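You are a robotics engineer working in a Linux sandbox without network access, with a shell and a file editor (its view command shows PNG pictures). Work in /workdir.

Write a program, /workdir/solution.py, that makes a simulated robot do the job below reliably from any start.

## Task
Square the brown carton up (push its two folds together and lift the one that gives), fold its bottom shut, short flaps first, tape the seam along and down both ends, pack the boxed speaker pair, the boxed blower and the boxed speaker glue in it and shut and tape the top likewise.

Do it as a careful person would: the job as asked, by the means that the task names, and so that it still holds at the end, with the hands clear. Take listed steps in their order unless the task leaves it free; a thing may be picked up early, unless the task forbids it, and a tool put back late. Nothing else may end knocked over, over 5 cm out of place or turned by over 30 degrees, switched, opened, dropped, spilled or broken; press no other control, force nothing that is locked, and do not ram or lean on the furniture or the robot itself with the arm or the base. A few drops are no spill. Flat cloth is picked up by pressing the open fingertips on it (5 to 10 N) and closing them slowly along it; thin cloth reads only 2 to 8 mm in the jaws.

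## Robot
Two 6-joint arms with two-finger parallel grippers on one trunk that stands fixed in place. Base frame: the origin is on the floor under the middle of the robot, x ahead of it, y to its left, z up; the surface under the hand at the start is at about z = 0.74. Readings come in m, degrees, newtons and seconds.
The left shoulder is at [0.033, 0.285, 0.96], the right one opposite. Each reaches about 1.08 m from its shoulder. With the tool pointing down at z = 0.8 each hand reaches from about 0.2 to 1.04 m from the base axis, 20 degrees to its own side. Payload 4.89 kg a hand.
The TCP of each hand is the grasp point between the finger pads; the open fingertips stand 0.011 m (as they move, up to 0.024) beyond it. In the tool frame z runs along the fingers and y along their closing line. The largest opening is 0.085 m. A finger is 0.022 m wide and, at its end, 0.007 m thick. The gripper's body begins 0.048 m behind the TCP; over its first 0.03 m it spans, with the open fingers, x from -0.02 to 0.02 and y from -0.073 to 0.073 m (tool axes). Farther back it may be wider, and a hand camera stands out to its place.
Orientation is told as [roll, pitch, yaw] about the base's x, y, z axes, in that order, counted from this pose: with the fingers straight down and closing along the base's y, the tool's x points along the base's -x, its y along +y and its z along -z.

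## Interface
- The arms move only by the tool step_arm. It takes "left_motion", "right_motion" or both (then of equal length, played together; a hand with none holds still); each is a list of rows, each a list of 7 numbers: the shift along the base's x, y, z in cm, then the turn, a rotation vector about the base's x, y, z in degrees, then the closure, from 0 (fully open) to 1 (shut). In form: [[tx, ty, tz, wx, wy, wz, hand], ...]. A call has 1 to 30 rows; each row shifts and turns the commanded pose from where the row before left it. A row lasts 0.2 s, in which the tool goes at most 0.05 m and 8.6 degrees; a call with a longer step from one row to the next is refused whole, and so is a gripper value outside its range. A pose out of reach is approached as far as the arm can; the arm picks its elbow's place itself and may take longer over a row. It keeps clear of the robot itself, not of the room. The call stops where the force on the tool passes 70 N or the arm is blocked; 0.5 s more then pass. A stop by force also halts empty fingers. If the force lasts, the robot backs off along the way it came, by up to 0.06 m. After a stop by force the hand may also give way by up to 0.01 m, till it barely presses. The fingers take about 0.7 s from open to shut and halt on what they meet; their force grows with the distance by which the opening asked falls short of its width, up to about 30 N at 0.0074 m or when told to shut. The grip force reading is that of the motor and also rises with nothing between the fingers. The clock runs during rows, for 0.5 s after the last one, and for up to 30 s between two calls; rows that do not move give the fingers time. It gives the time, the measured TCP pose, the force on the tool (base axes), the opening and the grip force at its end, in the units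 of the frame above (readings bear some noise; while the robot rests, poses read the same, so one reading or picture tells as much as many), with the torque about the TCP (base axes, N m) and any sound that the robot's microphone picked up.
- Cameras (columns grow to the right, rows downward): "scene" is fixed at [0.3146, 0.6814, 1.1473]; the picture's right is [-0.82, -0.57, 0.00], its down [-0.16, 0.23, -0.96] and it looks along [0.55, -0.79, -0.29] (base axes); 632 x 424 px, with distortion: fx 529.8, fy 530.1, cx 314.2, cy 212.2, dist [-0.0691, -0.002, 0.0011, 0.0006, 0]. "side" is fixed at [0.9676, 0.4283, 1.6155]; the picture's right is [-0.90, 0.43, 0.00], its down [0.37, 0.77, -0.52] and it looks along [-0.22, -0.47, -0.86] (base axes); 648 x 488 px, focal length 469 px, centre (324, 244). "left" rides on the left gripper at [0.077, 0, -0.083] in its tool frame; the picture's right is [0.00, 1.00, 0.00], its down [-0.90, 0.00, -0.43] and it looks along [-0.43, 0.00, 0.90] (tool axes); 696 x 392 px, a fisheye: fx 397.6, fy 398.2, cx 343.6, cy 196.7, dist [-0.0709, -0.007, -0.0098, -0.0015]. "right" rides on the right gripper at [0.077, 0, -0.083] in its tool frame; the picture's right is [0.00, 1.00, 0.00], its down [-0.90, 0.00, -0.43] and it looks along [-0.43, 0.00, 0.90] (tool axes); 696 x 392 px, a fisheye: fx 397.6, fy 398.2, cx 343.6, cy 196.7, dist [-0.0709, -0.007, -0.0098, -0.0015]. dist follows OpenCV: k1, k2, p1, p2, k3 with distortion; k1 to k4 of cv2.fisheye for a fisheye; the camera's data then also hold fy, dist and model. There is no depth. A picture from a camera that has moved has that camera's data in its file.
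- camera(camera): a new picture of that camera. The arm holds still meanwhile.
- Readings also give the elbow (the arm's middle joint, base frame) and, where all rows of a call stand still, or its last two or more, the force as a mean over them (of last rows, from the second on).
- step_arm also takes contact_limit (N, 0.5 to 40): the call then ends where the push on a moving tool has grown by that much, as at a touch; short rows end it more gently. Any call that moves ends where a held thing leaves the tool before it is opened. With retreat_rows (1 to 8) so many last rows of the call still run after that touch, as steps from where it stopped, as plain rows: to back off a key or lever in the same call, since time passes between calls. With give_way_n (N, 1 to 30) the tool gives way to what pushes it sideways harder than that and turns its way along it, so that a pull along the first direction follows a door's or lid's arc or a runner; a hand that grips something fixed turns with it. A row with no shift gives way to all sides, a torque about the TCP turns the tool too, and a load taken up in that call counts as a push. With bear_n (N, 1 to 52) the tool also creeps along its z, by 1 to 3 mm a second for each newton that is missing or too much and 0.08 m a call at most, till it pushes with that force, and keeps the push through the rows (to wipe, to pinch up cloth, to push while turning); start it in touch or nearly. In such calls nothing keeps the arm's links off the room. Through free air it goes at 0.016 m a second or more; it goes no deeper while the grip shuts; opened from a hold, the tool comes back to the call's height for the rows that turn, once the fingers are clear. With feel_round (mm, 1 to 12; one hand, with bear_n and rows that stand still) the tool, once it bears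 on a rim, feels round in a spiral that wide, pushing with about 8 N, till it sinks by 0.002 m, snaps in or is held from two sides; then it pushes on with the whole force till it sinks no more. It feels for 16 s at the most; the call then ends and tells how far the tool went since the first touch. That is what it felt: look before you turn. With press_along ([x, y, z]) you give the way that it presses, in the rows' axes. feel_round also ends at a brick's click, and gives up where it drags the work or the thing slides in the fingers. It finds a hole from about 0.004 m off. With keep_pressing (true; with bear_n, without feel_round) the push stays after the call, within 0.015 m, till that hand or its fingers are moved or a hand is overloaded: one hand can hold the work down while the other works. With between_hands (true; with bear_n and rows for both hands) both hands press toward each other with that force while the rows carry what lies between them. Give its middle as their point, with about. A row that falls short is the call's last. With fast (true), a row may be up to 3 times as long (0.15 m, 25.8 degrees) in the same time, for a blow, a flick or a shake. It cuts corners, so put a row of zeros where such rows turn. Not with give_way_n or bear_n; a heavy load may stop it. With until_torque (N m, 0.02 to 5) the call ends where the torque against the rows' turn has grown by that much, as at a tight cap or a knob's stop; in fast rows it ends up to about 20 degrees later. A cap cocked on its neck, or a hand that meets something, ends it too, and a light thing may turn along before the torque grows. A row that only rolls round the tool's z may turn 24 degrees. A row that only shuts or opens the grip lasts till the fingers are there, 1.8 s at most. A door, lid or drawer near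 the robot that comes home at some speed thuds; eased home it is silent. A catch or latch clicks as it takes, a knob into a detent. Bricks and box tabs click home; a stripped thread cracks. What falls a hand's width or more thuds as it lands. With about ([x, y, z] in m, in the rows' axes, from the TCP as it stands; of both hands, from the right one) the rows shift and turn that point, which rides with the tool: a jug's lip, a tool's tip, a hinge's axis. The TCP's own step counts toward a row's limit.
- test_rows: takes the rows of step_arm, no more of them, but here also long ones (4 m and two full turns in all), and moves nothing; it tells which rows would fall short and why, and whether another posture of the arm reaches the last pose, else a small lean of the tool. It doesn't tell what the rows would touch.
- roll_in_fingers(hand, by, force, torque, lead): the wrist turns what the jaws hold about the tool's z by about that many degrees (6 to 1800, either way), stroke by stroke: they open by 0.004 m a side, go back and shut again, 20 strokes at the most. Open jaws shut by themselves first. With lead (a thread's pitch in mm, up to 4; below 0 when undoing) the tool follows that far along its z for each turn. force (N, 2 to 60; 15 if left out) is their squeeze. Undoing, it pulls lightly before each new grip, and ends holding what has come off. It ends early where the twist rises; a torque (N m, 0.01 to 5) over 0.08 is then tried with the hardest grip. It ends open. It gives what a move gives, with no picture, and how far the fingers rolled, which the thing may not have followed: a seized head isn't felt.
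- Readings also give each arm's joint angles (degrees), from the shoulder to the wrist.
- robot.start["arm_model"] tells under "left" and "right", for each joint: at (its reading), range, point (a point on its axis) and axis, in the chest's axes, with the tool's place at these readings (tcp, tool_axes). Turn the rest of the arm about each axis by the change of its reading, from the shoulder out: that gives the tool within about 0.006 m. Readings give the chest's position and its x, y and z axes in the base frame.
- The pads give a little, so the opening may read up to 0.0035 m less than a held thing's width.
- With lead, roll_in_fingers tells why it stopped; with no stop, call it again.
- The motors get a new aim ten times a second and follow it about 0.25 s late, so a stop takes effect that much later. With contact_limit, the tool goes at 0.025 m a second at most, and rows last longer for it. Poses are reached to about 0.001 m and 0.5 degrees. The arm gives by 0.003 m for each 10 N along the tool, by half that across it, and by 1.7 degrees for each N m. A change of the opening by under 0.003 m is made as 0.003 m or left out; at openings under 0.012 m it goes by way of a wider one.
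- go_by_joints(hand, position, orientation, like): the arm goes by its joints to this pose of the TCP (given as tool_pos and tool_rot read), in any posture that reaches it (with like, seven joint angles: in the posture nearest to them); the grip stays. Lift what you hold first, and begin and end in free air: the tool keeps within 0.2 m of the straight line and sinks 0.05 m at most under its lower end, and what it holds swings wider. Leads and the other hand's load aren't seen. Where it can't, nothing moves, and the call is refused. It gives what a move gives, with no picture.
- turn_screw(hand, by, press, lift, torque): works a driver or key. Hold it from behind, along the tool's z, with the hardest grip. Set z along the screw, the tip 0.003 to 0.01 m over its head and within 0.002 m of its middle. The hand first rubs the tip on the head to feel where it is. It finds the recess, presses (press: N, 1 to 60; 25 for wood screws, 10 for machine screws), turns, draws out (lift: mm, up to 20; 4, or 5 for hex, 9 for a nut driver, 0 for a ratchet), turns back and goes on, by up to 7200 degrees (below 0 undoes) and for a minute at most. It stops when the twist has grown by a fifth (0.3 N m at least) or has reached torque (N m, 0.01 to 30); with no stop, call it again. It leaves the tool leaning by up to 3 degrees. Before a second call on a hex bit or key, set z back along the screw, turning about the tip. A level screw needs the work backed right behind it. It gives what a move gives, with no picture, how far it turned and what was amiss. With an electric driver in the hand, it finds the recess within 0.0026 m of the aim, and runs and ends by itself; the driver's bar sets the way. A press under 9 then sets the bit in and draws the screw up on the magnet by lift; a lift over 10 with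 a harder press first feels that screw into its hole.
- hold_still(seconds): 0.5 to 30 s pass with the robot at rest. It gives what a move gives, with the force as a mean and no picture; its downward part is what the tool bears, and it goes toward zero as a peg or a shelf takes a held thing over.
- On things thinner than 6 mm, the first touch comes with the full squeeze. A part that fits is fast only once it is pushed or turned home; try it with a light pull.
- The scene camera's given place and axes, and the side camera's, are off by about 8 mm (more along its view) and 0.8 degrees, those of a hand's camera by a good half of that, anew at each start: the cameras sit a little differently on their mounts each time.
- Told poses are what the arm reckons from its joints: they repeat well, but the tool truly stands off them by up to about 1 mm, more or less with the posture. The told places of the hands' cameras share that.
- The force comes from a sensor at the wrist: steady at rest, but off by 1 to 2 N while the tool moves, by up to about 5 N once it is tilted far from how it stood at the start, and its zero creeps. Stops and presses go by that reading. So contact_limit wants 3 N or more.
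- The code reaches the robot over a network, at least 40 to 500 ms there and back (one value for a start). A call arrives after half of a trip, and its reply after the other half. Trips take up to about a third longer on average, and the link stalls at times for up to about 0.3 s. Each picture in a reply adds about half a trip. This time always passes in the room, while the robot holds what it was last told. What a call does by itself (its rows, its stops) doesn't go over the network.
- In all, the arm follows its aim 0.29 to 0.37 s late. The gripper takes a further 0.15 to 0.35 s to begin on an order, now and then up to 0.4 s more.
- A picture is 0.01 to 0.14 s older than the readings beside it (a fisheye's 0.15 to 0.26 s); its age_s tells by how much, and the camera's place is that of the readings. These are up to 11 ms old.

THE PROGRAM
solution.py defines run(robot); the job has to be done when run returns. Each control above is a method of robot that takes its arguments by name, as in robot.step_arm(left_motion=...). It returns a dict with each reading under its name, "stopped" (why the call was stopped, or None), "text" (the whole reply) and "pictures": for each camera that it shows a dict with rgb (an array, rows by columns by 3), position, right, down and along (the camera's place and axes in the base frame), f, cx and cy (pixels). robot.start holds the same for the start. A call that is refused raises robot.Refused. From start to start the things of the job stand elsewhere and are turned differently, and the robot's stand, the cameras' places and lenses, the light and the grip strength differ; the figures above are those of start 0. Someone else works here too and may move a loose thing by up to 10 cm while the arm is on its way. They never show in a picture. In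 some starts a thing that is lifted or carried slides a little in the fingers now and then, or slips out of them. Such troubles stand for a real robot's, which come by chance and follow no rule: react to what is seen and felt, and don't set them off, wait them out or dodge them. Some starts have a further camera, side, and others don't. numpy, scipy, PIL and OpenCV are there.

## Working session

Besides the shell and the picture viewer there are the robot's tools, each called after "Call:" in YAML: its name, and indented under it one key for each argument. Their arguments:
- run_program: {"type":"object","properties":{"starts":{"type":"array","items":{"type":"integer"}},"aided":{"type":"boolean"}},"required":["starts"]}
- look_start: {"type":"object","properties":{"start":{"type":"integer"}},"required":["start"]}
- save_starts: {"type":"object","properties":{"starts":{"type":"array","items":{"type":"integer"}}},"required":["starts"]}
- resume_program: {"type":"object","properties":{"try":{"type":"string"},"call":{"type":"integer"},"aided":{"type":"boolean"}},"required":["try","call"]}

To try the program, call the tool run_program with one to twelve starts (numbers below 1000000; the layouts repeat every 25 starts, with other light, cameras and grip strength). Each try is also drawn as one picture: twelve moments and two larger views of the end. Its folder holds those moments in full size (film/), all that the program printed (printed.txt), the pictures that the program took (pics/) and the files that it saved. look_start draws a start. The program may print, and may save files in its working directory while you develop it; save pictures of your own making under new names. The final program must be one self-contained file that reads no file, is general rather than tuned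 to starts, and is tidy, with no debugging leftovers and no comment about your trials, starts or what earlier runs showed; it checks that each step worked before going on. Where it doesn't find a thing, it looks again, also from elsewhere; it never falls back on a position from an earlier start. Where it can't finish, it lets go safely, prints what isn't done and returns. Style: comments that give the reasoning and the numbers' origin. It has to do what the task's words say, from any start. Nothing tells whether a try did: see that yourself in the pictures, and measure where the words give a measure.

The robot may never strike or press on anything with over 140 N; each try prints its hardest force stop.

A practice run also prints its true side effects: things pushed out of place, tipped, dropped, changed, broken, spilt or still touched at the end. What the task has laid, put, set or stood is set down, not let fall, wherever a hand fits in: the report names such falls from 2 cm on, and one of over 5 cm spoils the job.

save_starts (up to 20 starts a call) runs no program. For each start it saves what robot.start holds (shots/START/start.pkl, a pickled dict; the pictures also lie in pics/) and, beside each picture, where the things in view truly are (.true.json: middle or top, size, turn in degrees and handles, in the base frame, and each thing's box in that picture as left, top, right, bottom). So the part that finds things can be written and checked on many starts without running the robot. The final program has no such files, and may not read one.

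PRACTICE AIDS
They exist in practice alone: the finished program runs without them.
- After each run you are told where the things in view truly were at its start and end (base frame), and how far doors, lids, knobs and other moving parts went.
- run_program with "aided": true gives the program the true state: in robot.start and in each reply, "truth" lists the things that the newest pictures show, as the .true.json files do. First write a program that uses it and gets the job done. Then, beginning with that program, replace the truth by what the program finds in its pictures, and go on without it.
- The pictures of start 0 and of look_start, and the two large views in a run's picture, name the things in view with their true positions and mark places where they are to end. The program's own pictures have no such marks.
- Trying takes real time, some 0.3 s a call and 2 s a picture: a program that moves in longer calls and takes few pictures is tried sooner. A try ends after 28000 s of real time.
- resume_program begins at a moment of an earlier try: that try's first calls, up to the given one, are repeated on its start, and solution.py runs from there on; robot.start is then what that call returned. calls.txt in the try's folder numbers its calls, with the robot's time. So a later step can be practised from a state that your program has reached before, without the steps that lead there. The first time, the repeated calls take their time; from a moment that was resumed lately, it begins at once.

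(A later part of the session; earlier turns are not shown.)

Call:
run_program:
  starts: [0,1,4,6,10,12,13,20]
  aided: true

```text
start 0: the program ran to its end; ended at 1053 s after 514 calls; force stops 0; side effects: none; picture: runs/051_start0/film.png
truly, at the start (base frame, m): brown carton middle [0.784, -0.113, 0.742], turned -94.0 degrees; boxed speaker pair middle [0.91, 0.213, 0.755], turned -120.0 degrees; brown carton inside top [0.739, -0.11, 0.818], turned -94.0 degrees; boxed blower middle [0.737, 0.059, 0.755], turned 18.0 degrees; boxed speaker glue middle [0.832, 0.089, 0.758], turned -99.0 degrees; brown carton right bottom flap middle [0.688, -0.292, 0.744], turned to -0.0 degrees (shut 90.0, open 0.0); brown carton back bottom flap middle [0.686, -0.257, 0.751], turned to 0.0 degrees (shut 90.0, open 0.0); brown carton back wall middle [0.775, -0.262, 0.751], turned to 178.0 degrees (shut 90.0, open 0.0); brown carton back top flap middle [0.863, -0.268, 0.751], turned to 0.0 degrees (shut 90.0, open 0.0); brown carton front bottom flap middle [0.695, -0.107, 0.742], turned to 0.0 degrees (shut 90.0, open 0.0); brown carton left bottom flap middle [0.701, -0.072, 0.748], turned to 0.0 degrees (shut 90.0, open 0.0); brown carton left wall middle [0.786, -0.078, 0.748], turned to 2.0 degrees (shut 90.0, open 0.0); brown carton front top flap middle [0.873, -0.118, 0.742], turned to 0.0 degrees (shut 90.0, open 0.0); brown carton left top flap middle [0.871, -0.083, 0.748], turned to 0.0 degrees (shut 90.0, open 0.0)
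truly, at the end (base frame, m): brown carton middle [0.707, -0.137, 0.792], turned 156.0 degrees; boxed speaker pair middle [0.751, -0.072, 0.762], turned 156.0 degrees; brown carton inside top [0.738, -0.066, 0.748], turned 156.0 degrees; boxed blower middle [0.738, -0.066, 0.792], turned -24.0 degrees; boxed speaker glue middle [0.803, -0.095, 0.795], turned -114.0 degrees; brown carton right top flap middle [0.668, -0.034, 0.839], turned to 90.8 degrees (shut 90.0, open 0.0); brown carton right wall middle [0.633, -0.02, 0.792], turned to 87.5 degrees (shut 90.0, open 0.0); brown carton back top flap middle [0.748, -0.028, 0.843], turned to 90.3 degrees (shut 90.0, open 0.0); brown carton front top flap middle [0.722, -0.102, 0.843], turned to 90.2 degrees (shut 90.0, open 0.0); brown carton back wall middle [0.763, 0.006, 0.792], turned to 92.5 degrees (shut 90.0, open 0.0); brown carton left top flap middle [0.802, -0.096, 0.839], turned to 90.0 degrees (shut 90.0, open 0.0); brown carton back bottom flap middle [0.748, -0.028, 0.742], turned to 90.0 degrees (shut 90.0, open 0.0); brown carton front bottom flap middle [0.722, -0.102, 0.742], turned to 90.0 degrees (shut 90.0, open 0.0); brown carton left wall middle [0.837, -0.11, 0.792], turned to 87.5 degrees (shut 90.0, open 0.0); brown carton left bottom flap middle [0.802, -0.096, 0.745], turned to 89.7 degrees (shut 90.0, open 0.0)
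truly, parts that move: brown carton right bottom flap turns from 90 (shut) to 0 (open) degrees: -0 at the start, -0.5 to 95.6 on the way, 89.7 at the end; brown carton back bottom flap turns from 90 (shut) to 0 (open) degrees: 0 at the start, -0.6 to 90.5 on the way, 90 at the end; brown carton back wall turns from 90 (shut) to 0 (open) degrees: 178 at the start, 45 to 178 on the way, 92.5 at the end; brown carton back top flap turns from 90 (shut) to 0 (open) degrees: 0 at the start, 0 to 90.4 on the way, 90.3 at the end; brown carton front bottom flap turns from 90 (shut) to 0 (open) degrees: 0 at the start, -0.7 to 90.3 on the way, 90 at the end; brown carton left bottom flap turns from 90 (shut) to 0 (open) degrees: 0 at the start, 0 to 165.3 on the way, 89.7 at the end; brown carton left wall turns from 90 (shut) to 0 (open) degrees: 2 at the start, 2 to 135 on the way, 87.5 at the end; brown carton front top flap turns from 90 (shut) to 0 (open) degrees: 0 at the start, 0 to 90.3 on the way, 90.2 at the end
[22] table (0 0.640 0.440) C (0.791 -0.003 -3.7) G (0.966 -0.545 0.604)
[25] find speaker pair (speaker pair (0.912 0.211 63.8) 0.000) calls 3 OFF (2.1 -2.2 3.8)
[31] find speaker glue (speaker glue (0.844 0.086 -10.2) 0.000) calls 3 OFF (11.6 -2.6 -1.179)
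[193] grip tape gun (-0.056 -0.018 0.027 39.8) was (-0.054 -0.018 0.028 33) true (-0.057 -0.018 0.027 40.0)
[436] grip tape gun (-0.056 -0.018 0.028 40.8) was (-0.054 -0.018 0.028 33) true (-0.056 -0.018 0.028 40.6)
[498] grip tape gun (-0.060 -0.018 0.027 41.9) was (-0.056 -0.018 0.028 40.8) true (-0.061 -0.017 0.027 41.6)
[514] 0@0 1@22 2@76 3@114 4@140 5@148 6@182 7@275 8@308 9@381 10@389 11@425 DONE t=1052 C[0.707,-0.137,0.792] y156 t90 a88 b90/90/90/90 t90/90/90/91

start 1: the program ran to its end; ended at 778 s after 411 calls; force stops 0; side effects: none; picture: runs/051_start1/film.png
truly, at the start (base frame, m): brown carton middle [0.825, -0.181, 0.742], turned -98.0 degrees; boxed speaker pair middle [1.012, 0.18, 0.755], turned -15.0 degrees; brown carton inside top [0.781, -0.175, 0.818], turned -98.0 degrees; boxed blower middle [0.847, 0.049, 0.755], turned 53.0 degrees; boxed speaker glue middle [0.97, -0.025, 0.758], turned 63.0 degrees; brown carton back bottom flap middle [0.717, -0.317, 0.751], turned to 0.0 degrees (shut 90.0, open 0.0); brown carton back wall middle [0.805, -0.33, 0.751], turned to 178.0 degrees (shut 90.0, open 0.0); brown carton front bottom flap middle [0.737, -0.169, 0.742], turned to 0.0 degrees (shut 90.0, open 0.0); brown carton left bottom flap middle [0.746, -0.135, 0.748], turned to 0.0 degrees (shut 90.0, open 0.0); brown carton back top flap middle [0.893, -0.342, 0.751], turned to 0.0 degrees (shut 90.0, open 0.0); brown carton left wall middle [0.83, -0.146, 0.748], turned to 2.0 degrees (shut 90.0, open 0.0); brown carton front top flap middle [0.913, -0.194, 0.742], turned to 0.0 degrees (shut 90.0, open 0.0); brown carton left top flap middle [0.914, -0.158, 0.748], turned to 0.0 degrees (shut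 90.0, open 0.0); red tape gun middle [0.947, -0.529, 0.769], turned 28.0 degrees
truly, at the end (base frame, m): brown carton middle [0.744, -0.111, 0.792], turned 159.0 degrees; boxed speaker pair middle [0.785, -0.05, 0.762], turned -22.0 degrees; brown carton inside top [0.772, -0.039, 0.748], turned 159.0 degrees; boxed blower middle [0.772, 0.1, 0.755], turned 55.0 degrees; boxed speaker glue middle [0.893, 0.188, 0.758], turned 63.0 degrees; brown carton back top flap middle [0.794, 0.035, 0.881], turned to -1.3 degrees (shut 90.0, open 0.0); brown carton right top flap middle [0.665, 0.002, 0.877], turned to 0.0 degrees (shut 90.0, open 0.0); brown carton front top flap middle [0.744, -0.111, 0.881], turned to 0.2 degrees (shut 90.0, open 0.0); brown carton left top flap middle [0.873, -0.079, 0.877], turned to -0.0 degrees (shut 90.0, open 0.0); brown carton back wall middle [0.794, 0.035, 0.793], turned to 92.5 degrees (shut 90.0, open 0.0); brown carton right wall middle [0.665, 0.002, 0.792], turned to 87.5 degrees (shut 90.0, open 0.0); brown carton left wall middle [0.873, -0.079, 0.792], turned to 87.5 degrees (shut 90.0, open 0.0); brown carton right bottom flap middle [0.701, -0.01, 0.746], turned to 89.7 degrees (shut 90.0, open 0.0); brown carton back bottom flap middle [0.78, -0.001, 0.742], turned to 89.9 degrees (shut 90.0, open 0.0); brown carton front bottom flap middle [0.758, -0.075, 0.742], turned to 90.0 degrees (shut 90.0, open 0.0); brown carton left bottom flap middle [0.837, -0.066, 0.746], turned to 89.7 degrees (shut 90.0, open 0.0)
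truly, parts that move: brown carton back bottom flap turns from 90 (shut) to 0 (open) degrees: 0 at the start, 0 to 90.3 on the way, 89.9 at the end; brown carton back wall turns from 90 (shut) to 0 (open) degrees: 178 at the start, 45 to 178 on the way, 92.5 at the end; brown carton front bottom flap turns from 90 (shut) to 0 (open) degrees: 0 at the start, 0 to 90.3 on the way, 90 at the end; brown carton left bottom flap turns from 90 (shut) to 0 (open) degrees: 0 at the start, 0 to 163.8 on the way, 89.7 at the end; brown carton back top flap turns from 90 (shut) to 0 (open) degrees: 0 at the start, -4 to 2 on the way, -1.3 at the end; brown carton left wall turns from 90 (shut) to 0 (open) degrees: 2 at the start, 2 to 135 on the way, 87.5 at the end; brown carton front top flap turns from 90 (shut) to 0 (open) degrees: 0 at the start, -0.1 to 1.9 on the way, 0.2 at the end; brown carton left top flap turns from 90 (shut) to 0 (open) degrees: 0 at the start, 0 to 0 on the way, -0 at the end
[22] table (-2 0.690 0.420) C (0.840 -0.073 -8.1) G (0.946 -0.528 28.7)
[136] at <lambda>:1514 quarter_turn:1042 both:222 C[0.705,-0.075,0.876] y-83 t91 a92 b0/-0/0/0 t0/0/0/-0
Trouble: [ 0.81 -0.19  0.87] is too far for the right hand
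[146] find carton (upended (0.776 -0.064 -81.0) 90.8 (-0.092 0.573 0.896 1.064)) calls 8 GUESS (0.788 -0.030 0.096)
[211] grip tape gun (-0.053 -0.018 0.025 40.8) was (-0.054 -0.018 0.028 33) true (-0.055 -0.017 0.026 40.5)
[322] at <lambda>:1558 quarter_turn:1042 both:222 C[0.757,-0.125,0.803] y170 t90 a88 b90/90/90/90 t0/0/1/0
Trouble: [0.82 0.03 0.8 ] is too far for the left hand
[357] at stow:1583 pick_box:1192 C[0.752,-0.125,0.792] y164 t90 a88 b90/90/90/90 t0/-0/1/0
Trouble: the blower is not between the fingers
[372] find blower (blower (0.770 0.100 55.1) 0.000) calls 6 GUESS (0.784 0.192 55.1)
[374] at stow:1583 pick_box:1189 C[0.753,-0.125,0.794] y164 t91 a88 b90/90/90/90 t0/-0/-4/0
Trouble: a finger came down on something at the blower
[388] at stow:1583 pick_box:1189 C[0.755,-0.123,0.799] y164 t92 a88 b90/90/90/90 t0/-0/-1/0
Trouble: a finger came down on something at the blower
[402] at stow:1583 pick_box:1189 C[0.756,-0.119,0.806] y164 t95 a88 b90/90/90/90 t0/-0/-1/0
Trouble: a finger came down on something at the blower
[411] FAILED the blower does not go in (pack:1575)
[411] 0@0 1@22 2@76 3@127 4@155 5@163 6@200 7@295 8@328 t=777 C[0.744,-0.111,0.792] y159 t90 a88 b90/90/90/90 t0/-0/-1/0

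start 4: the program ran to its end; ended at 954 s after 520 calls; force stops 0; side effects: none; picture: runs/051_start4/film.png
truly, at the start (base frame, m): brown carton middle [0.806, -0.216, 0.742], turned -83.0 degrees; boxed speaker pair middle [1.026, 0.138, 0.755], turned 150.0 degrees; brown carton inside top [0.762, -0.221, 0.818], turned -83.0 degrees; boxed blower middle [0.768, 0.18, 0.755], turned 77.0 degrees; boxed speaker glue middle [0.717, 0.066, 0.758], turned 135.0 degrees; brown carton back bottom flap middle [0.735, -0.375, 0.751], turned to 0.0 degrees (shut 90.0, open 0.0); brown carton right bottom flap middle [0.743, -0.409, 0.744], turned to -0.0 degrees (shut 90.0, open 0.0); brown carton back wall middle [0.823, -0.365, 0.751], turned to 178.0 degrees (shut 90.0, open 0.0); brown carton front bottom flap middle [0.718, -0.226, 0.742], turned to 0.0 degrees (shut 90.0, open 0.0); brown carton left bottom flap middle [0.718, -0.191, 0.748], turned to 0.0 degrees (shut 90.0, open 0.0); brown carton left wall middle [0.802, -0.181, 0.748], turned to 2.0 degrees (shut 90.0, open 0.0); brown carton back top flap middle [0.911, -0.354, 0.751], turned to 0.0 degrees (shut 90.0, open 0.0); brown carton front top flap middle [0.894, -0.206, 0.742], turned to 0.0 degrees (shut 90.0, open 0.0); brown carton left top flap middle [0.886, -0.171, 0.748], turned to 0.0 degrees (shut 90.0, open 0.0)
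truly, at the end (base frame, m): brown carton middle [0.715, -0.132, 0.792], turned 158.0 degrees; boxed speaker pair middle [0.757, -0.068, 0.762], turned 158.0 degrees; brown carton inside top [0.744, -0.061, 0.748], turned 158.0 degrees; boxed blower middle [0.746, -0.06, 0.792], turned 158.0 degrees; boxed speaker glue middle [0.809, -0.087, 0.795], turned 158.0 degrees; brown carton right top flap middle [0.673, -0.031, 0.839], turned to 90.0 degrees (shut 90.0, open 0.0); brown carton back top flap middle [0.752, -0.023, 0.843], turned to 90.3 degrees (shut 90.0, open 0.0); brown carton right wall middle [0.637, -0.018, 0.792], turned to 87.4 degrees (shut 90.0, open 0.0); brown carton front top flap middle [0.729, -0.097, 0.843], turned to 90.2 degrees (shut 90.0, open 0.0); brown carton back wall middle [0.767, 0.012, 0.792], turned to 92.6 degrees (shut 90.0, open 0.0); brown carton left top flap middle [0.809, -0.089, 0.839], turned to 90.0 degrees (shut 90.0, open 0.0); brown carton back bottom flap middle [0.752, -0.023, 0.742], turned to 90.0 degrees (shut 90.0, open 0.0); brown carton front bottom flap middle [0.729, -0.097, 0.742], turned to 90.0 degrees (shut 90.0, open 0.0); brown carton left wall middle [0.845, -0.102, 0.792], turned to 87.4 degrees (shut 90.0, open 0.0); brown carton left bottom flap middle [0.809, -0.089, 0.745], turned to 89.7 degrees (shut 90.0, open 0.0)
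truly, parts that move: brown carton back bottom flap turns from 90 (shut) to 0 (open) degrees: 0 at the start, -1.3 to 90.3 on the way, 90 at the end; brown carton right bottom flap turns from 90 (shut) to 0 (open) degrees: -0 at the start, -0.1 to 98.1 on the way, 89.7 at the end; brown carton back wall turns from 90 (shut) to 0 (open) degrees: 178 at the start, 45 to 178 on the way, 92.6 at the end; brown carton front bottom flap turns from 90 (shut) to 0 (open) degrees: 0 at the start, -1.5 to 90.3 on the way, 90 at the end; brown carton left bottom flap turns from 90 (shut) to 0 (open) degrees: 0 at the start, -0.2 to 160.5 on the way, 89.7 at the end; brown carton left wall turns from 90 (shut) to 0 (open) degrees: 2 at the start, 2 to 135 on the way, 87.4 at the end; brown carton back top flap turns from 90 (shut) to 0 (open) degrees: 0 at the start, 0 to 90.3 on the way, 90.3 at the end; brown carton front top flap turns from 90 (shut) to 0 (open) degrees: 0 at the start, -0.2 to 90.3 on the way, 90.2 at the end
[22] table (0 0.650 0.390) C (0.795 -0.106 6.6) G (0.983 -0.570 -6.7)
[196] grip tape gun (-0.055 -0.018 0.027 40.7) was (-0.054 -0.018 0.028 33) true (-0.055 -0.017 0.027 41.0)
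[302] at <lambda>:1558 quarter_turn:1042 both:222 C[0.721,-0.128,0.803] y158 t90 a87 b90/90/90/90 t0/0/1/0
Trouble: [0.79 0.03 0.8 ] is too far for the left hand
[308] find carton (upright (0.744 -0.054 -21.3) 92.4 (1.351 -0.017 3.1 -0.055)) calls 4 GUESS (0.751 -0.058 -10.7)
[439] grip tape gun (-0.056 -0.018 0.027 41.4) was (-0.054 -0.018 0.028 33) true (-0.057 -0.017 0.027 41.5)
[520] 0@0 1@22 2@76 3@116 4@141 5@149 6@185 7@274 8@308 9@381 10@389 11@428 DONE t=954 C[0.715,-0.132,0.792] y158 t90 a87 b90/90/90/90 t90/90/90/90

start 6: the program ran to its end; ended at 981 s after 524 calls; force stops 0; side effects: none; picture: runs/051_start6/film.png
truly, at the start (base frame, m): brown carton middle [0.838, -0.063, 0.742], turned -123.0 degrees; boxed speaker pair middle [0.959, 0.26, 0.755], turned -25.0 degrees; brown carton inside top [0.801, -0.039, 0.818], turned -123.0 degrees; boxed blower middle [0.812, 0.277, 0.755], turned -161.0 degrees; boxed speaker glue middle [0.801, 0.18, 0.758], turned 104.0 degrees; brown carton right bottom flap middle [0.666, -0.172, 0.744], turned to -0.0 degrees (shut 90.0, open 0.0); brown carton back bottom flap middle [0.682, -0.14, 0.751], turned to 0.0 degrees (shut 90.0, open 0.0); brown carton right wall middle [0.737, -0.219, 0.744], turned to 2.0 degrees (shut 90.0, open 0.0); brown carton back wall middle [0.756, -0.189, 0.751], turned to 178.0 degrees (shut 90.0, open 0.0); brown carton right top flap middle [0.808, -0.265, 0.744], turned to -0.0 degrees (shut 90.0, open 0.0); brown carton back top flap middle [0.831, -0.238, 0.751], turned to 0.0 degrees (shut 90.0, open 0.0); brown carton left bottom flap middle [0.786, 0.012, 0.748], turned to 0.0 degrees (shut 90.0, open 0.0); brown carton front bottom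 flap middle [0.764, -0.015, 0.742], turned to 0.0 degrees (shut 90.0, open 0.0)
truly, at the end (base frame, m): brown carton middle [0.671, -0.137, 0.792], turned 156.0 degrees; boxed speaker pair middle [0.716, -0.071, 0.762], turned -24.0 degrees; brown carton inside top [0.702, -0.066, 0.748], turned 156.0 degrees; boxed blower middle [0.702, -0.065, 0.792], turned 156.0 degrees; boxed speaker glue middle [0.766, -0.094, 0.795], turned 66.0 degrees; brown carton right top flap middle [0.632, -0.034, 0.839], turned to 90.0 degrees (shut 90.0, open 0.0); brown carton right wall middle [0.597, -0.02, 0.792], turned to 87.5 degrees (shut 90.0, open 0.0); brown carton back top flap middle [0.712, -0.028, 0.843], turned to 90.3 degrees (shut 90.0, open 0.0); brown carton front top flap middle [0.687, -0.102, 0.843], turned to 90.2 degrees (shut 90.0, open 0.0); brown carton back wall middle [0.727, 0.007, 0.792], turned to 92.5 degrees (shut 90.0, open 0.0); brown carton right bottom flap middle [0.632, -0.034, 0.745], turned to 89.7 degrees (shut 90.0, open 0.0); brown carton left top flap middle [0.766, -0.096, 0.839], turned to 90.0 degrees (shut 90.0, open 0.0); brown carton back bottom flap middle [0.712, -0.028, 0.742], turned to 90.0 degrees (shut 90.0, open 0.0); brown carton front bottom flap middle [0.687, -0.102, 0.742], turned to 90.0 degrees (shut 90.0, open 0.0); brown carton left wall middle [0.802, -0.109, 0.792], turned to 87.5 degrees (shut 90.0, open 0.0); brown carton left bottom flap middle [0.766, -0.096, 0.745], turned to 89.7 degrees (shut 90.0, open 0.0)
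truly, parts that move: brown carton right bottom flap turns from 90 (shut) to 0 (open) degrees: -0 at the start, -0 to 98.7 on the way, 89.7 at the end; brown carton back bottom flap turns from 90 (shut) to 0 (open) degrees: 0 at the start, -0.4 to 90.5 on the way, 90 at the end; brown carton right wall turns from 90 (shut) to 0 (open) degrees: 2 at the start, 2 to 135 on the way, 87.5 at the end; brown carton back wall turns from 90 (shut) to 0 (open) degrees: 178 at the start, 45 to 178 on the way, 92.5 at the end; brown carton right top flap turns from 90 (shut) to 0 (open) degrees: -0 at the start, -0 to 162.1 on the way, 90 at the end; brown carton back top flap turns from 90 (shut) to 0 (open) degrees: 0 at the start, 0 to 90.3 on the way, 90.3 at the end; brown carton left bottom flap turns from 90 (shut) to 0 (open) degrees: 0 at the start, 0 to 165 on the way, 89.7 at the end; brown carton front bottom flap turns from 90 (shut) to 0 (open) degrees: 0 at the start, 0 to 90.3 on the way, 90 at the end
[22] table (0 0.600 0.490) C (0.899 0.029 -33.0) G (0.905 -0.489 17.3)
[176] grip tape gun (-0.055 -0.018 0.026 40.8) was (-0.054 -0.018 0.028 33) true (-0.054 -0.017 0.026 40.6)
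[345] at stow:1583 pick_box:1192 C[0.674,-0.132,0.792] y157 t90 a88 b90/90/90/90 t0/0/1/0
Trouble: the speaker glue is not between the fingers
[360] find speaker glue (speaker glue (0.885 0.171 19.6) 0.000) calls 6 GUESS (0.802 0.180 14.2)
[440] grip tape gun (-0.057 -0.018 0.028 41.2) was (-0.054 -0.018 0.028 33) true (-0.056 -0.017 0.028 41.5)
[524] 0@0 1@22 2@46 3@95 4@120 5@128 6@165 7@258 8@293 9@384 10@392 11@429 DONE t=980 C[0.671,-0.137,0.792] y156 t90 a88 b90/90/90/90 t90/90/90/90

start 10: the program ran to its end; ended at 988 s after 526 calls; force stops 0; side effects: none; picture: runs/051_start10/film.png
truly, at the start (base frame, m): brown carton middle [0.84, -0.265, 0.742], turned -90.0 degrees; boxed speaker pair middle [1.034, 0.076, 0.755], turned 88.0 degrees; brown carton inside top [0.796, -0.266, 0.818], turned -90.0 degrees; boxed blower middle [0.878, -0.032, 0.755], turned -148.0 degrees; boxed speaker glue middle [0.762, -0.08, 0.758], turned -115.0 degrees; brown carton back bottom flap middle [0.753, -0.416, 0.751], turned to 0.0 degrees (shut 90.0, open 0.0); brown carton front bottom flap middle [0.752, -0.266, 0.742], turned to 0.0 degrees (shut 90.0, open 0.0); brown carton left bottom flap middle [0.755, -0.231, 0.748], turned to 0.0 degrees (shut 90.0, open 0.0); brown carton right bottom flap middle [0.757, -0.451, 0.744], turned to -0.0 degrees (shut 90.0, open 0.0); brown carton back wall middle [0.842, -0.415, 0.751], turned to 178.0 degrees (shut 90.0, open 0.0); brown carton left wall middle [0.84, -0.23, 0.748], turned to 2.0 degrees (shut 90.0, open 0.0); brown carton right wall middle [0.842, -0.451, 0.744], turned to 2.0 degrees (shut 90.0, open 0.0)
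truly, at the end (base frame, m): brown carton middle [0.71, -0.136, 0.792], turned 156.0 degrees; boxed speaker pair middle [0.755, -0.071, 0.762], turned 156.0 degrees; brown carton inside top [0.741, -0.066, 0.748], turned 156.0 degrees; boxed blower middle [0.74, -0.065, 0.792], turned 156.0 degrees; boxed speaker glue middle [0.806, -0.094, 0.795], turned -114.0 degrees; brown carton right top flap middle [0.671, -0.034, 0.838], turned to 92.0 degrees (shut 90.0, open 0.0); brown carton right wall middle [0.636, -0.019, 0.792], turned to 87.5 degrees (shut 90.0, open 0.0); brown carton back top flap middle [0.751, -0.028, 0.843], turned to 90.3 degrees (shut 90.0, open 0.0); brown carton front top flap middle [0.725, -0.101, 0.843], turned to 90.2 degrees (shut 90.0, open 0.0); brown carton back wall middle [0.766, 0.007, 0.792], turned to 92.5 degrees (shut 90.0, open 0.0); brown carton right bottom flap middle [0.671, -0.034, 0.745], turned to 89.7 degrees (shut 90.0, open 0.0); brown carton left top flap middle [0.805, -0.096, 0.839], turned to 90.0 degrees (shut 90.0, open 0.0); brown carton back bottom flap middle [0.751, -0.028, 0.742], turned to 90.0 degrees (shut 90.0, open 0.0); brown carton front bottom flap middle [0.725, -0.101, 0.742], turned to 90.0 degrees (shut 90.0, open 0.0); brown carton left wall middle [0.841, -0.11, 0.792], turned to 87.5 degrees (shut 90.0, open 0.0); brown carton left bottom flap middle [0.805, -0.096, 0.745], turned to 89.7 degrees (shut 90.0, open 0.0)
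truly, parts that move: brown carton back bottom flap turns from 90 (shut) to 0 (open) degrees: 0 at the start, -0.3 to 90.4 on the way, 90 at the end; brown carton front bottom flap turns from 90 (shut) to 0 (open) degrees: 0 at the start, 0 to 90.3 on the way, 90 at the end; brown carton left bottom flap turns from 90 (shut) to 0 (open) degrees: 0 at the start, -0.4 to 165.4 on the way, 89.7 at the end; brown carton right bottom flap turns from 90 (shut) to 0 (open) degrees: -0 at the start, -0.3 to 102.6 on the way, 89.7 at the end; brown carton back wall turns from 90 (shut) to 0 (open) degrees: 178 at the start, 45 to 178 on the way, 92.5 at the end; brown carton left wall turns from 90 (shut) to 0 (open) degrees: 2 at the start, 2 to 135 on the way, 87.5 at the end; brown carton right wall turns from 90 (shut) to 0 (open) degrees: 2 at the start, 2 to 135 on the way, 87.5 at the end; brown carton right top flap turns from 90 (shut) to 0 (open) degrees: -0 at the start, -0 to 166.3 on the way, 92 at the end
[22] table (0 0.640 0.340) C (0.840 -0.155 0.583) G (0.864 -0.676 12.0)
[31] find speaker glue (speaker glue (0.774 -0.085 65.3) 0.000) calls 3 OFF (11.6 -5.3 0.256)
[85] at <lambda>:1505 slide:1163 shift:228 C[0.764,-0.184,0.742] y-89 t0 a2 b0/-0/0/0 t0/0/0/-0
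Trouble: the right hand fell short of its aim
[95] find carton (lying (0.763 -0.074 0.774) 2.1 (0.588 -0.002 0.152 0.167)) calls 8 GUESS (0.840 -0.155 0.587)
[210] grip tape gun (-0.053 -0.018 0.026 38.6) was (-0.054 -0.018 0.028 33) true (-0.052 -0.017 0.026 38.9)
[450] grip tape gun (-0.055 -0.018 0.027 40.3) was (-0.054 -0.018 0.028 33) true (-0.054 -0.017 0.027 40.5)
[526] 0@0 1@22 2@76 3@130 4@155 5@163 6@199 7@289 8@322 9@395 10@403 11@439 DONE t=988 C[0.71,-0.136,0.792] y156 t90 a88 b90/90/90/90 t90/90/90/92

start 12: the program ran to its end; ended at 478 s after 290 calls; force stops 0; side effects: none; picture: runs/051_start12/film.png
truly, at the start (base frame, m): brown carton middle [0.808, -0.202, 0.742], turned -79.0 degrees; boxed speaker pair middle [0.749, -0.03, 0.755], turned 180.0 degrees; brown carton inside top [0.764, -0.21, 0.818], turned -79.0 degrees; boxed blower middle [0.903, 0.062, 0.755], turned -156.0 degrees; boxed speaker glue middle [0.869, -0.039, 0.758], turned -95.0 degrees; brown carton back bottom flap middle [0.748, -0.366, 0.751], turned to 0.0 degrees (shut 90.0, open 0.0); brown carton front bottom flap middle [0.721, -0.219, 0.742], turned to 0.0 degrees (shut 90.0, open 0.0); brown carton left bottom flap middle [0.718, -0.183, 0.748], turned to 0.0 degrees (shut 90.0, open 0.0); brown carton back wall middle [0.836, -0.349, 0.751], turned to 178.0 degrees (shut 90.0, open 0.0)
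truly, at the end (base frame, m): brown carton middle [0.699, -0.127, 0.866], turned -16.0 degrees; boxed speaker pair middle [0.754, 0.18, 0.755], turned 179.0 degrees; brown carton inside top [0.721, -0.054, 0.911], turned -16.0 degrees; boxed blower middle [0.932, 0.263, 0.755], turned 146.0 degrees; boxed speaker glue middle [0.823, 0.271, 0.758], turned -95.0 degrees; brown carton back bottom flap middle [0.74, -0.011, 0.94], turned to 52.8 degrees (shut 90.0, open 0.0); brown carton left bottom flap middle [0.653, -0.035, 0.913], turned to 91.1 degrees (shut 90.0, open 0.0); brown carton front bottom flap middle [0.708, -0.098, 0.94], turned to 53.0 degrees (shut 90.0, open 0.0); brown carton back wall middle [0.748, 0.018, 0.866], turned to 92.5 degrees (shut 90.0, open 0.0); brown carton left wall middle [0.616, -0.023, 0.866], turned to 87.5 degrees (shut 90.0, open 0.0); brown carton right bottom flap middle [0.795, -0.074, 0.914], turned to 88.7 degrees (shut 90.0, open 0.0); brown carton front top flap middle [0.7, -0.126, 0.778], turned to 1.3 degrees (shut 90.0, open 0.0); brown carton right wall middle [0.831, -0.086, 0.866], turned to 87.5 degrees (shut 90.0, open 0.0); brown carton back top flap middle [0.748, 0.018, 0.778], turned to 1.4 degrees (shut 90.0, open 0.0); brown carton left top flap middle [0.617, -0.023, 0.782], turned to 0.0 degrees (shut 90.0, open 0.0); brown carton right top flap middle [0.831, -0.086, 0.782], turned to 0.7 degrees (shut 90.0, open 0.0)
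truly, parts that move: brown carton back bottom flap turns from 90 (shut) to 0 (open) degrees: 0 at the start, -0.3 to 90.4 on the way, 52.8 at the end; brown carton front bottom flap turns from 90 (shut) to 0 (open) degrees: 0 at the start, 0 to 90.3 on the way, 53 at the end; brown carton left bottom flap turns from 90 (shut) to 0 (open) degrees: 0 at the start, 0 to 166.8 on the way, 91.1 at the end; brown carton back wall turns from 90 (shut) to 0 (open) degrees: 178 at the start, 45 to 178 on the way, 92.5 at the end; brown carton back top flap turns from 90 (shut) to 0 (open) degrees: 0 at the start, 0 to 2.6 on the way, 1.4 at the end; brown carton left wall turns from 90 (shut) to 0 (open) degrees: 2 at the start, 2 to 135 on the way, 87.5 at the end; brown carton left top flap turns from 90 (shut) to 0 (open) degrees: 0 at the start, 0 to 0 on the way, 0 at the end; brown carton front top flap turns from 90 (shut) to 0 (open) degrees: 0 at the start, 0 to 1.7 on the way, 1.3 at the end
[22] table (0 0.640 0.340) C (0.787 -0.094 10.7) G (0.867 -0.590 27.8)
[42] find speaker glue (speaker glue (0.878 -0.042 -6.0) 0.000) calls 14 OFF (8.6 -3.3 -1.010)
[68] find speaker glue (speaker glue (0.878 -0.042 -5.7) 0.000) calls 14 OFF (8.7 -3.0 -0.721)
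[113] find speaker glue (speaker glue (0.866 -0.040 -4.5) 0.000) calls 33
[128] find blower (blower (0.931 0.261 -34.4) 0.000) calls 6 GUESS (0.911 0.194 24.1)
[270] grip tape gun (-0.055 -0.018 0.026 38.9) was (-0.054 -0.018 0.028 33) true (-0.056 -0.018 0.025 38.8)
[281] at tape_seam:1278 move:216 C[0.705,-0.128,0.866] y-17 t90 a87 b85/90/86/91 t2/0/2/1
Trouble: stopped in row 24 (right hand): the held thing left the tool; the commanded pose is now the measured one
[286] grip tape gun None was (-0.055 -0.018 0.026 38.9) true (0.163 -0.281 -0.368 169.9)
[289] grip tape gun None was (-0.055 -0.018 0.026 38.9) true (0.163 -0.281 -0.368 169.9)
[290] FAILED the gun is not to be seen in the hand (tape:1543)
[290] 0@0 1@22 2@146 3@189 4@216 5@224 6@259 t=478 C[0.699,-0.127,0.866] y-16 t90 a88 b53/89/53/91 t1/0/1/1

start 13: the program ran to its end; ended at 1194 s after 586 calls; force stops 0; side effects: none; picture: runs/051_start13/film.png
truly, at the start (base frame, m): brown carton middle [0.864, -0.118, 0.742], turned -123.0 degrees; boxed speaker pair middle [0.707, 0.127, 0.755], turned 3.0 degrees; brown carton inside top [0.827, -0.093, 0.818], turned -123.0 degrees; boxed blower middle [0.909, 0.116, 0.755], turned 96.0 degrees; boxed speaker glue middle [0.7, 0.013, 0.758], turned 72.0 degrees; brown carton right bottom flap middle [0.691, -0.225, 0.744], turned to -0.0 degrees (shut 90.0, open 0.0); brown carton back wall middle [0.781, -0.243, 0.751], turned to 178.0 degrees (shut 90.0, open 0.0); brown carton back bottom flap middle [0.707, -0.194, 0.751], turned to 0.0 degrees (shut 90.0, open 0.0); brown carton back top flap middle [0.856, -0.292, 0.751], turned to 0.0 degrees (shut 90.0, open 0.0); brown carton front bottom flap middle [0.79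, -0.069, 0.742], turned to 0.0 degrees (shut 90.0, open 0.0); red tape gun middle [0.908, -0.531, 0.769], turned 12.0 degrees; brown carton front top flap middle [0.938, -0.166, 0.742], turned to 0.0 degrees (shut 90.0, open 0.0); brown carton left wall middle [0.883, -0.088, 0.748], turned to 2.0 degrees (shut 90.0, open 0.0); brown carton left bottom flap middle [0.813, -0.041, 0.748], turned to 0.0 degrees (shut 90.0, open 0.0); brown carton left top flap middle [0.954, -0.135, 0.748], turned to 0.0 degrees (shut 90.0, open 0.0)
truly, at the end (base frame, m): brown carton middle [0.668, -0.137, 0.792], turned 155.0 degrees; boxed speaker pair middle [0.712, -0.071, 0.762], turned -24.0 degrees; boxed blower middle [0.699, -0.068, 0.792], turned 156.0 degrees; boxed speaker glue middle [0.763, -0.097, 0.795], turned 65.0 degrees; brown carton right top flap middle [0.631, -0.034, 0.838], turned to 91.2 degrees (shut 90.0, open 0.0); brown carton right wall middle [0.595, -0.019, 0.792], turned to 87.5 degrees (shut 90.0, open 0.0); brown carton back top flap middle [0.71, -0.029, 0.843], turned to 90.3 degrees (shut 90.0, open 0.0); brown carton front top flap middle [0.684, -0.102, 0.843], turned to 90.2 degrees (shut 90.0, open 0.0); brown carton back wall middle [0.726, 0.005, 0.792], turned to 92.5 degrees (shut 90.0, open 0.0); brown carton left top flap middle [0.763, -0.098, 0.839], turned to 90.0 degrees (shut 90.0, open 0.0); brown carton back bottom flap middle [0.71, -0.029, 0.742], turned to 90.0 degrees (shut 90.0, open 0.0); brown carton front bottom flap middle [0.684, -0.102, 0.742], turned to 90.0 degrees (shut 90.0, open 0.0); brown carton left wall middle [0.799, -0.112, 0.792], turned to 87.5 degrees (shut 90.0, open 0.0); brown carton left bottom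 flap middle [0.763, -0.098, 0.745], turned to 89.7 degrees (shut 90.0, open 0.0)
truly, parts that move: brown carton right bottom flap turns from 90 (shut) to 0 (open) degrees: -0 at the start, -0 to 98.5 on the way, 89.7 at the end; brown carton back wall turns from 90 (shut) to 0 (open) degrees: 178 at the start, 45 to 178 on the way, 92.5 at the end; brown carton back bottom flap turns from 90 (shut) to 0 (open) degrees: 0 at the start, 0 to 90.5 on the way, 90 at the end; brown carton back top flap turns from 90 (shut) to 0 (open) degrees: 0 at the start, 0 to 90.4 on the way, 90.3 at the end; brown carton front bottom flap turns from 90 (shut) to 0 (open) degrees: 0 at the start, 0 to 90.3 on the way, 90 at the end; brown carton front top flap turns from 90 (shut) to 0 (open) degrees: 0 at the start, -0.5 to 90.3 on the way, 90.2 at the end; brown carton left wall turns from 90 (shut) to 0 (open) degrees: 2 at the start, 2 to 135 on the way, 87.5 at the end; brown carton left bottom flap turns from 90 (shut) to 0 (open) degrees: 0 at the start, 0 to 165 on the way, 89.7 at the end
[22] table (0 0.600 0.440) C (0.926 -0.026 -33.2) G (0.910 -0.530 12.6)
[63] at slide:1158 C[0.864,-0.118,0.742] y-123 t0 a2 b0/-0/0/0 t0/0/0/-0
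Trouble: the thing to slide is not under the finger
[77] find speaker glue (speaker glue (0.632 -0.029 -18.7) 0.000) calls 6 GUESS (0.701 0.013 -17.9)
[105] find carton (lying (0.841 -0.066 -37.6) 2.0 (-0.272 -0.034 0.055 0.344)) calls 4 GUESS (0.802 -0.065 -33.3)
[106] at <lambda>:1506 open_up:964 both:222 C[0.772,-0.152,0.742] y-128 t0 a2 b0/-0/0/0 t0/0/0/-0
Trouble: [ 0.85 -0.05  0.77] is too far for the left hand
[237] grip tape gun (-0.053 -0.017 0.023 36.4) was (-0.054 -0.018 0.028 33) true (-0.054 -0.018 0.025 36.3)
[360] grip speaker pair (0.002 0.000 0.037 -1.232) was (0.000 0.000 0.029 0)
[406] grip speaker glue (-0.006 0.000 0.043 15.0) was (-0.005 0.000 0.031 15)
[406] at stow:1587 C[0.673,-0.132,0.792] y156 t90 a88 b90/90/90/90 t1/0/1/0
Trouble: the speaker glue has slipped in the fingers
[503] grip tape gun (-0.053 -0.017 0.027 40.6) was (-0.054 -0.018 0.028 33) true (-0.054 -0.017 0.028 41.2)
[586] 0@0 1@22 2@92 3@158 4@183 5@191 6@226 7@314 8@349 9@448 10@456 11@492 DONE t=1194 C[0.668,-0.137,0.792] y155 t90 a88 b90/90/90/90 t90/90/90/91

start 20: the program ran to its end; ended at 938 s after 534 calls; force stops 0; side effects: none; picture: runs/051_start20/film.png
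truly, at the start (base frame, m): brown carton middle [0.83, -0.226, 0.742], turned -122.0 degrees; boxed speaker pair middle [0.946, -0.047, 0.755], turned -6.0 degrees; brown carton inside top [0.792, -0.202, 0.818], turned -122.0 degrees; boxed blower middle [0.797, -0.01, 0.755], turned -8.0 degrees; boxed speaker glue middle [0.667, -0.066, 0.758], turned -116.0 degrees; brown carton back bottom flap middle [0.675, -0.306, 0.751], turned to 0.0 degrees (shut 90.0, open 0.0); brown carton right bottom flap middle [0.66, -0.338, 0.744], turned to -0.0 degrees (shut 90.0, open 0.0); brown carton back wall middle [0.751, -0.353, 0.751], turned to 178.0 degrees (shut 90.0, open 0.0); brown carton right wall middle [0.732, -0.383, 0.744], turned to 2.0 degrees (shut 90.0, open 0.0); brown carton right top flap middle [0.804, -0.428, 0.744], turned to -0.0 degrees (shut 90.0, open 0.0); brown carton back top flap middle [0.826, -0.4, 0.751], turned to 0.0 degrees (shut 90.0, open 0.0); brown carton front bottom flap middle [0.754, -0.179, 0.742], turned to 0.0 degrees (shut 90.0, open 0.0); brown carton left bottom flap middle [0.776, -0.151, 0.748], turned to 0.0 degrees (shut 90.0, open 0.0); brown carton left wall middle [0.848, -0.196, 0.748], turned to 2.0 degrees (shut 90.0, open 0.0); brown carton front top flap middle [0.905, -0.273, 0.742], turned to 0.0 degrees (shut 90.0, open 0.0)
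truly, at the end (base frame, m): brown carton middle [0.673, -0.139, 0.792], turned 156.0 degrees; boxed speaker pair middle [0.716, -0.073, 0.762], turned -24.0 degrees; brown carton inside top [0.704, -0.069, 0.748], turned 156.0 degrees; boxed blower middle [0.703, -0.069, 0.792], turned -24.0 degrees; boxed speaker glue middle [0.769, -0.099, 0.795], turned -114.0 degrees; brown carton right top flap middle [0.635, -0.036, 0.839], turned to 90.5 degrees (shut 90.0, open 0.0); brown carton right wall middle [0.599, -0.022, 0.792], turned to 87.5 degrees (shut 90.0, open 0.0); brown carton back top flap middle [0.714, -0.031, 0.843], turned to 90.3 degrees (shut 90.0, open 0.0); brown carton front top flap middle [0.689, -0.104, 0.843], turned to 90.3 degrees (shut 90.0, open 0.0); brown carton back wall middle [0.73, 0.004, 0.792], turned to 92.5 degrees (shut 90.0, open 0.0); brown carton right bottom flap middle [0.635, -0.036, 0.745], turned to 89.7 degrees (shut 90.0, open 0.0); brown carton left top flap middle [0.768, -0.099, 0.839], turned to 90.0 degrees (shut 90.0, open 0.0); brown carton back bottom flap middle [0.714, -0.031, 0.742], turned to 90.0 degrees (shut 90.0, open 0.0); brown carton front bottom flap middle [0.689, -0.104, 0.742], turned to 90.0 degrees (shut 90.0, open 0.0); brown carton left wall middle [0.804, -0.113, 0.792], turned to 87.5 degrees (shut 90.0, open 0.0); brown carton left bottom flap middle [0.768, -0.099, 0.745], turned to 89.7 degrees (shut 90.0, open 0.0)
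truly, parts that move: brown carton back bottom flap turns from 90 (shut) to 0 (open) degrees: 0 at the start, -0.9 to 90.5 on the way, 90 at the end; brown carton right bottom flap turns from 90 (shut) to 0 (open) degrees: -0 at the start, -0 to 98.2 on the way, 89.7 at the end; brown carton back wall turns from 90 (shut) to 0 (open) degrees: 178 at the start, 45 to 178 on the way, 92.5 at the end; brown carton right wall turns from 90 (shut) to 0 (open) degrees: 2 at the start, 2 to 135 on the way, 87.5 at the end; brown carton right top flap turns from 90 (shut) to 0 (open) degrees: -0 at the start, -0 to 164.7 on the way, 90.5 at the end; brown carton back top flap turns from 90 (shut) to 0 (open) degrees: 0 at the start, 0 to 90.3 on the way, 90.3 at the end; brown carton front bottom flap turns from 90 (shut) to 0 (open) degrees: 0 at the start, -1.5 to 90.3 on the way, 90 at the end; brown carton left bottom flap turns from 90 (shut) to 0 (open) degrees: 0 at the start, 0 to 167.7 on the way, 89.7 at the end
[22] table (0 0.600 0.340) C (0.889 -0.133 -31.8) G (0.825 -0.667 21.4)
[31] find speaker glue (speaker glue (0.678 -0.071 63.4) 0.000) calls 3 OFF (11.4 -5.0 -0.573)
[203] grip tape gun (-0.053 -0.018 0.025 41.4) was (-0.054 -0.018 0.028 33) true (-0.054 -0.017 0.026 41.8)
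[518] grip tape gun (-0.055 -0.018 0.026 41.2) was (-0.054 -0.018 0.027 36.8) true (-0.056 -0.017 0.027 41.0)
[534] 0@0 1@22 2@76 3@125 4@150 5@158 6@192 7@289 8@321 9@394 10@402 11@440 DONE t=938 C[0.673,-0.139,0.792] y156 t90 a88 b90/90/90/90 t90/90/90/90
```

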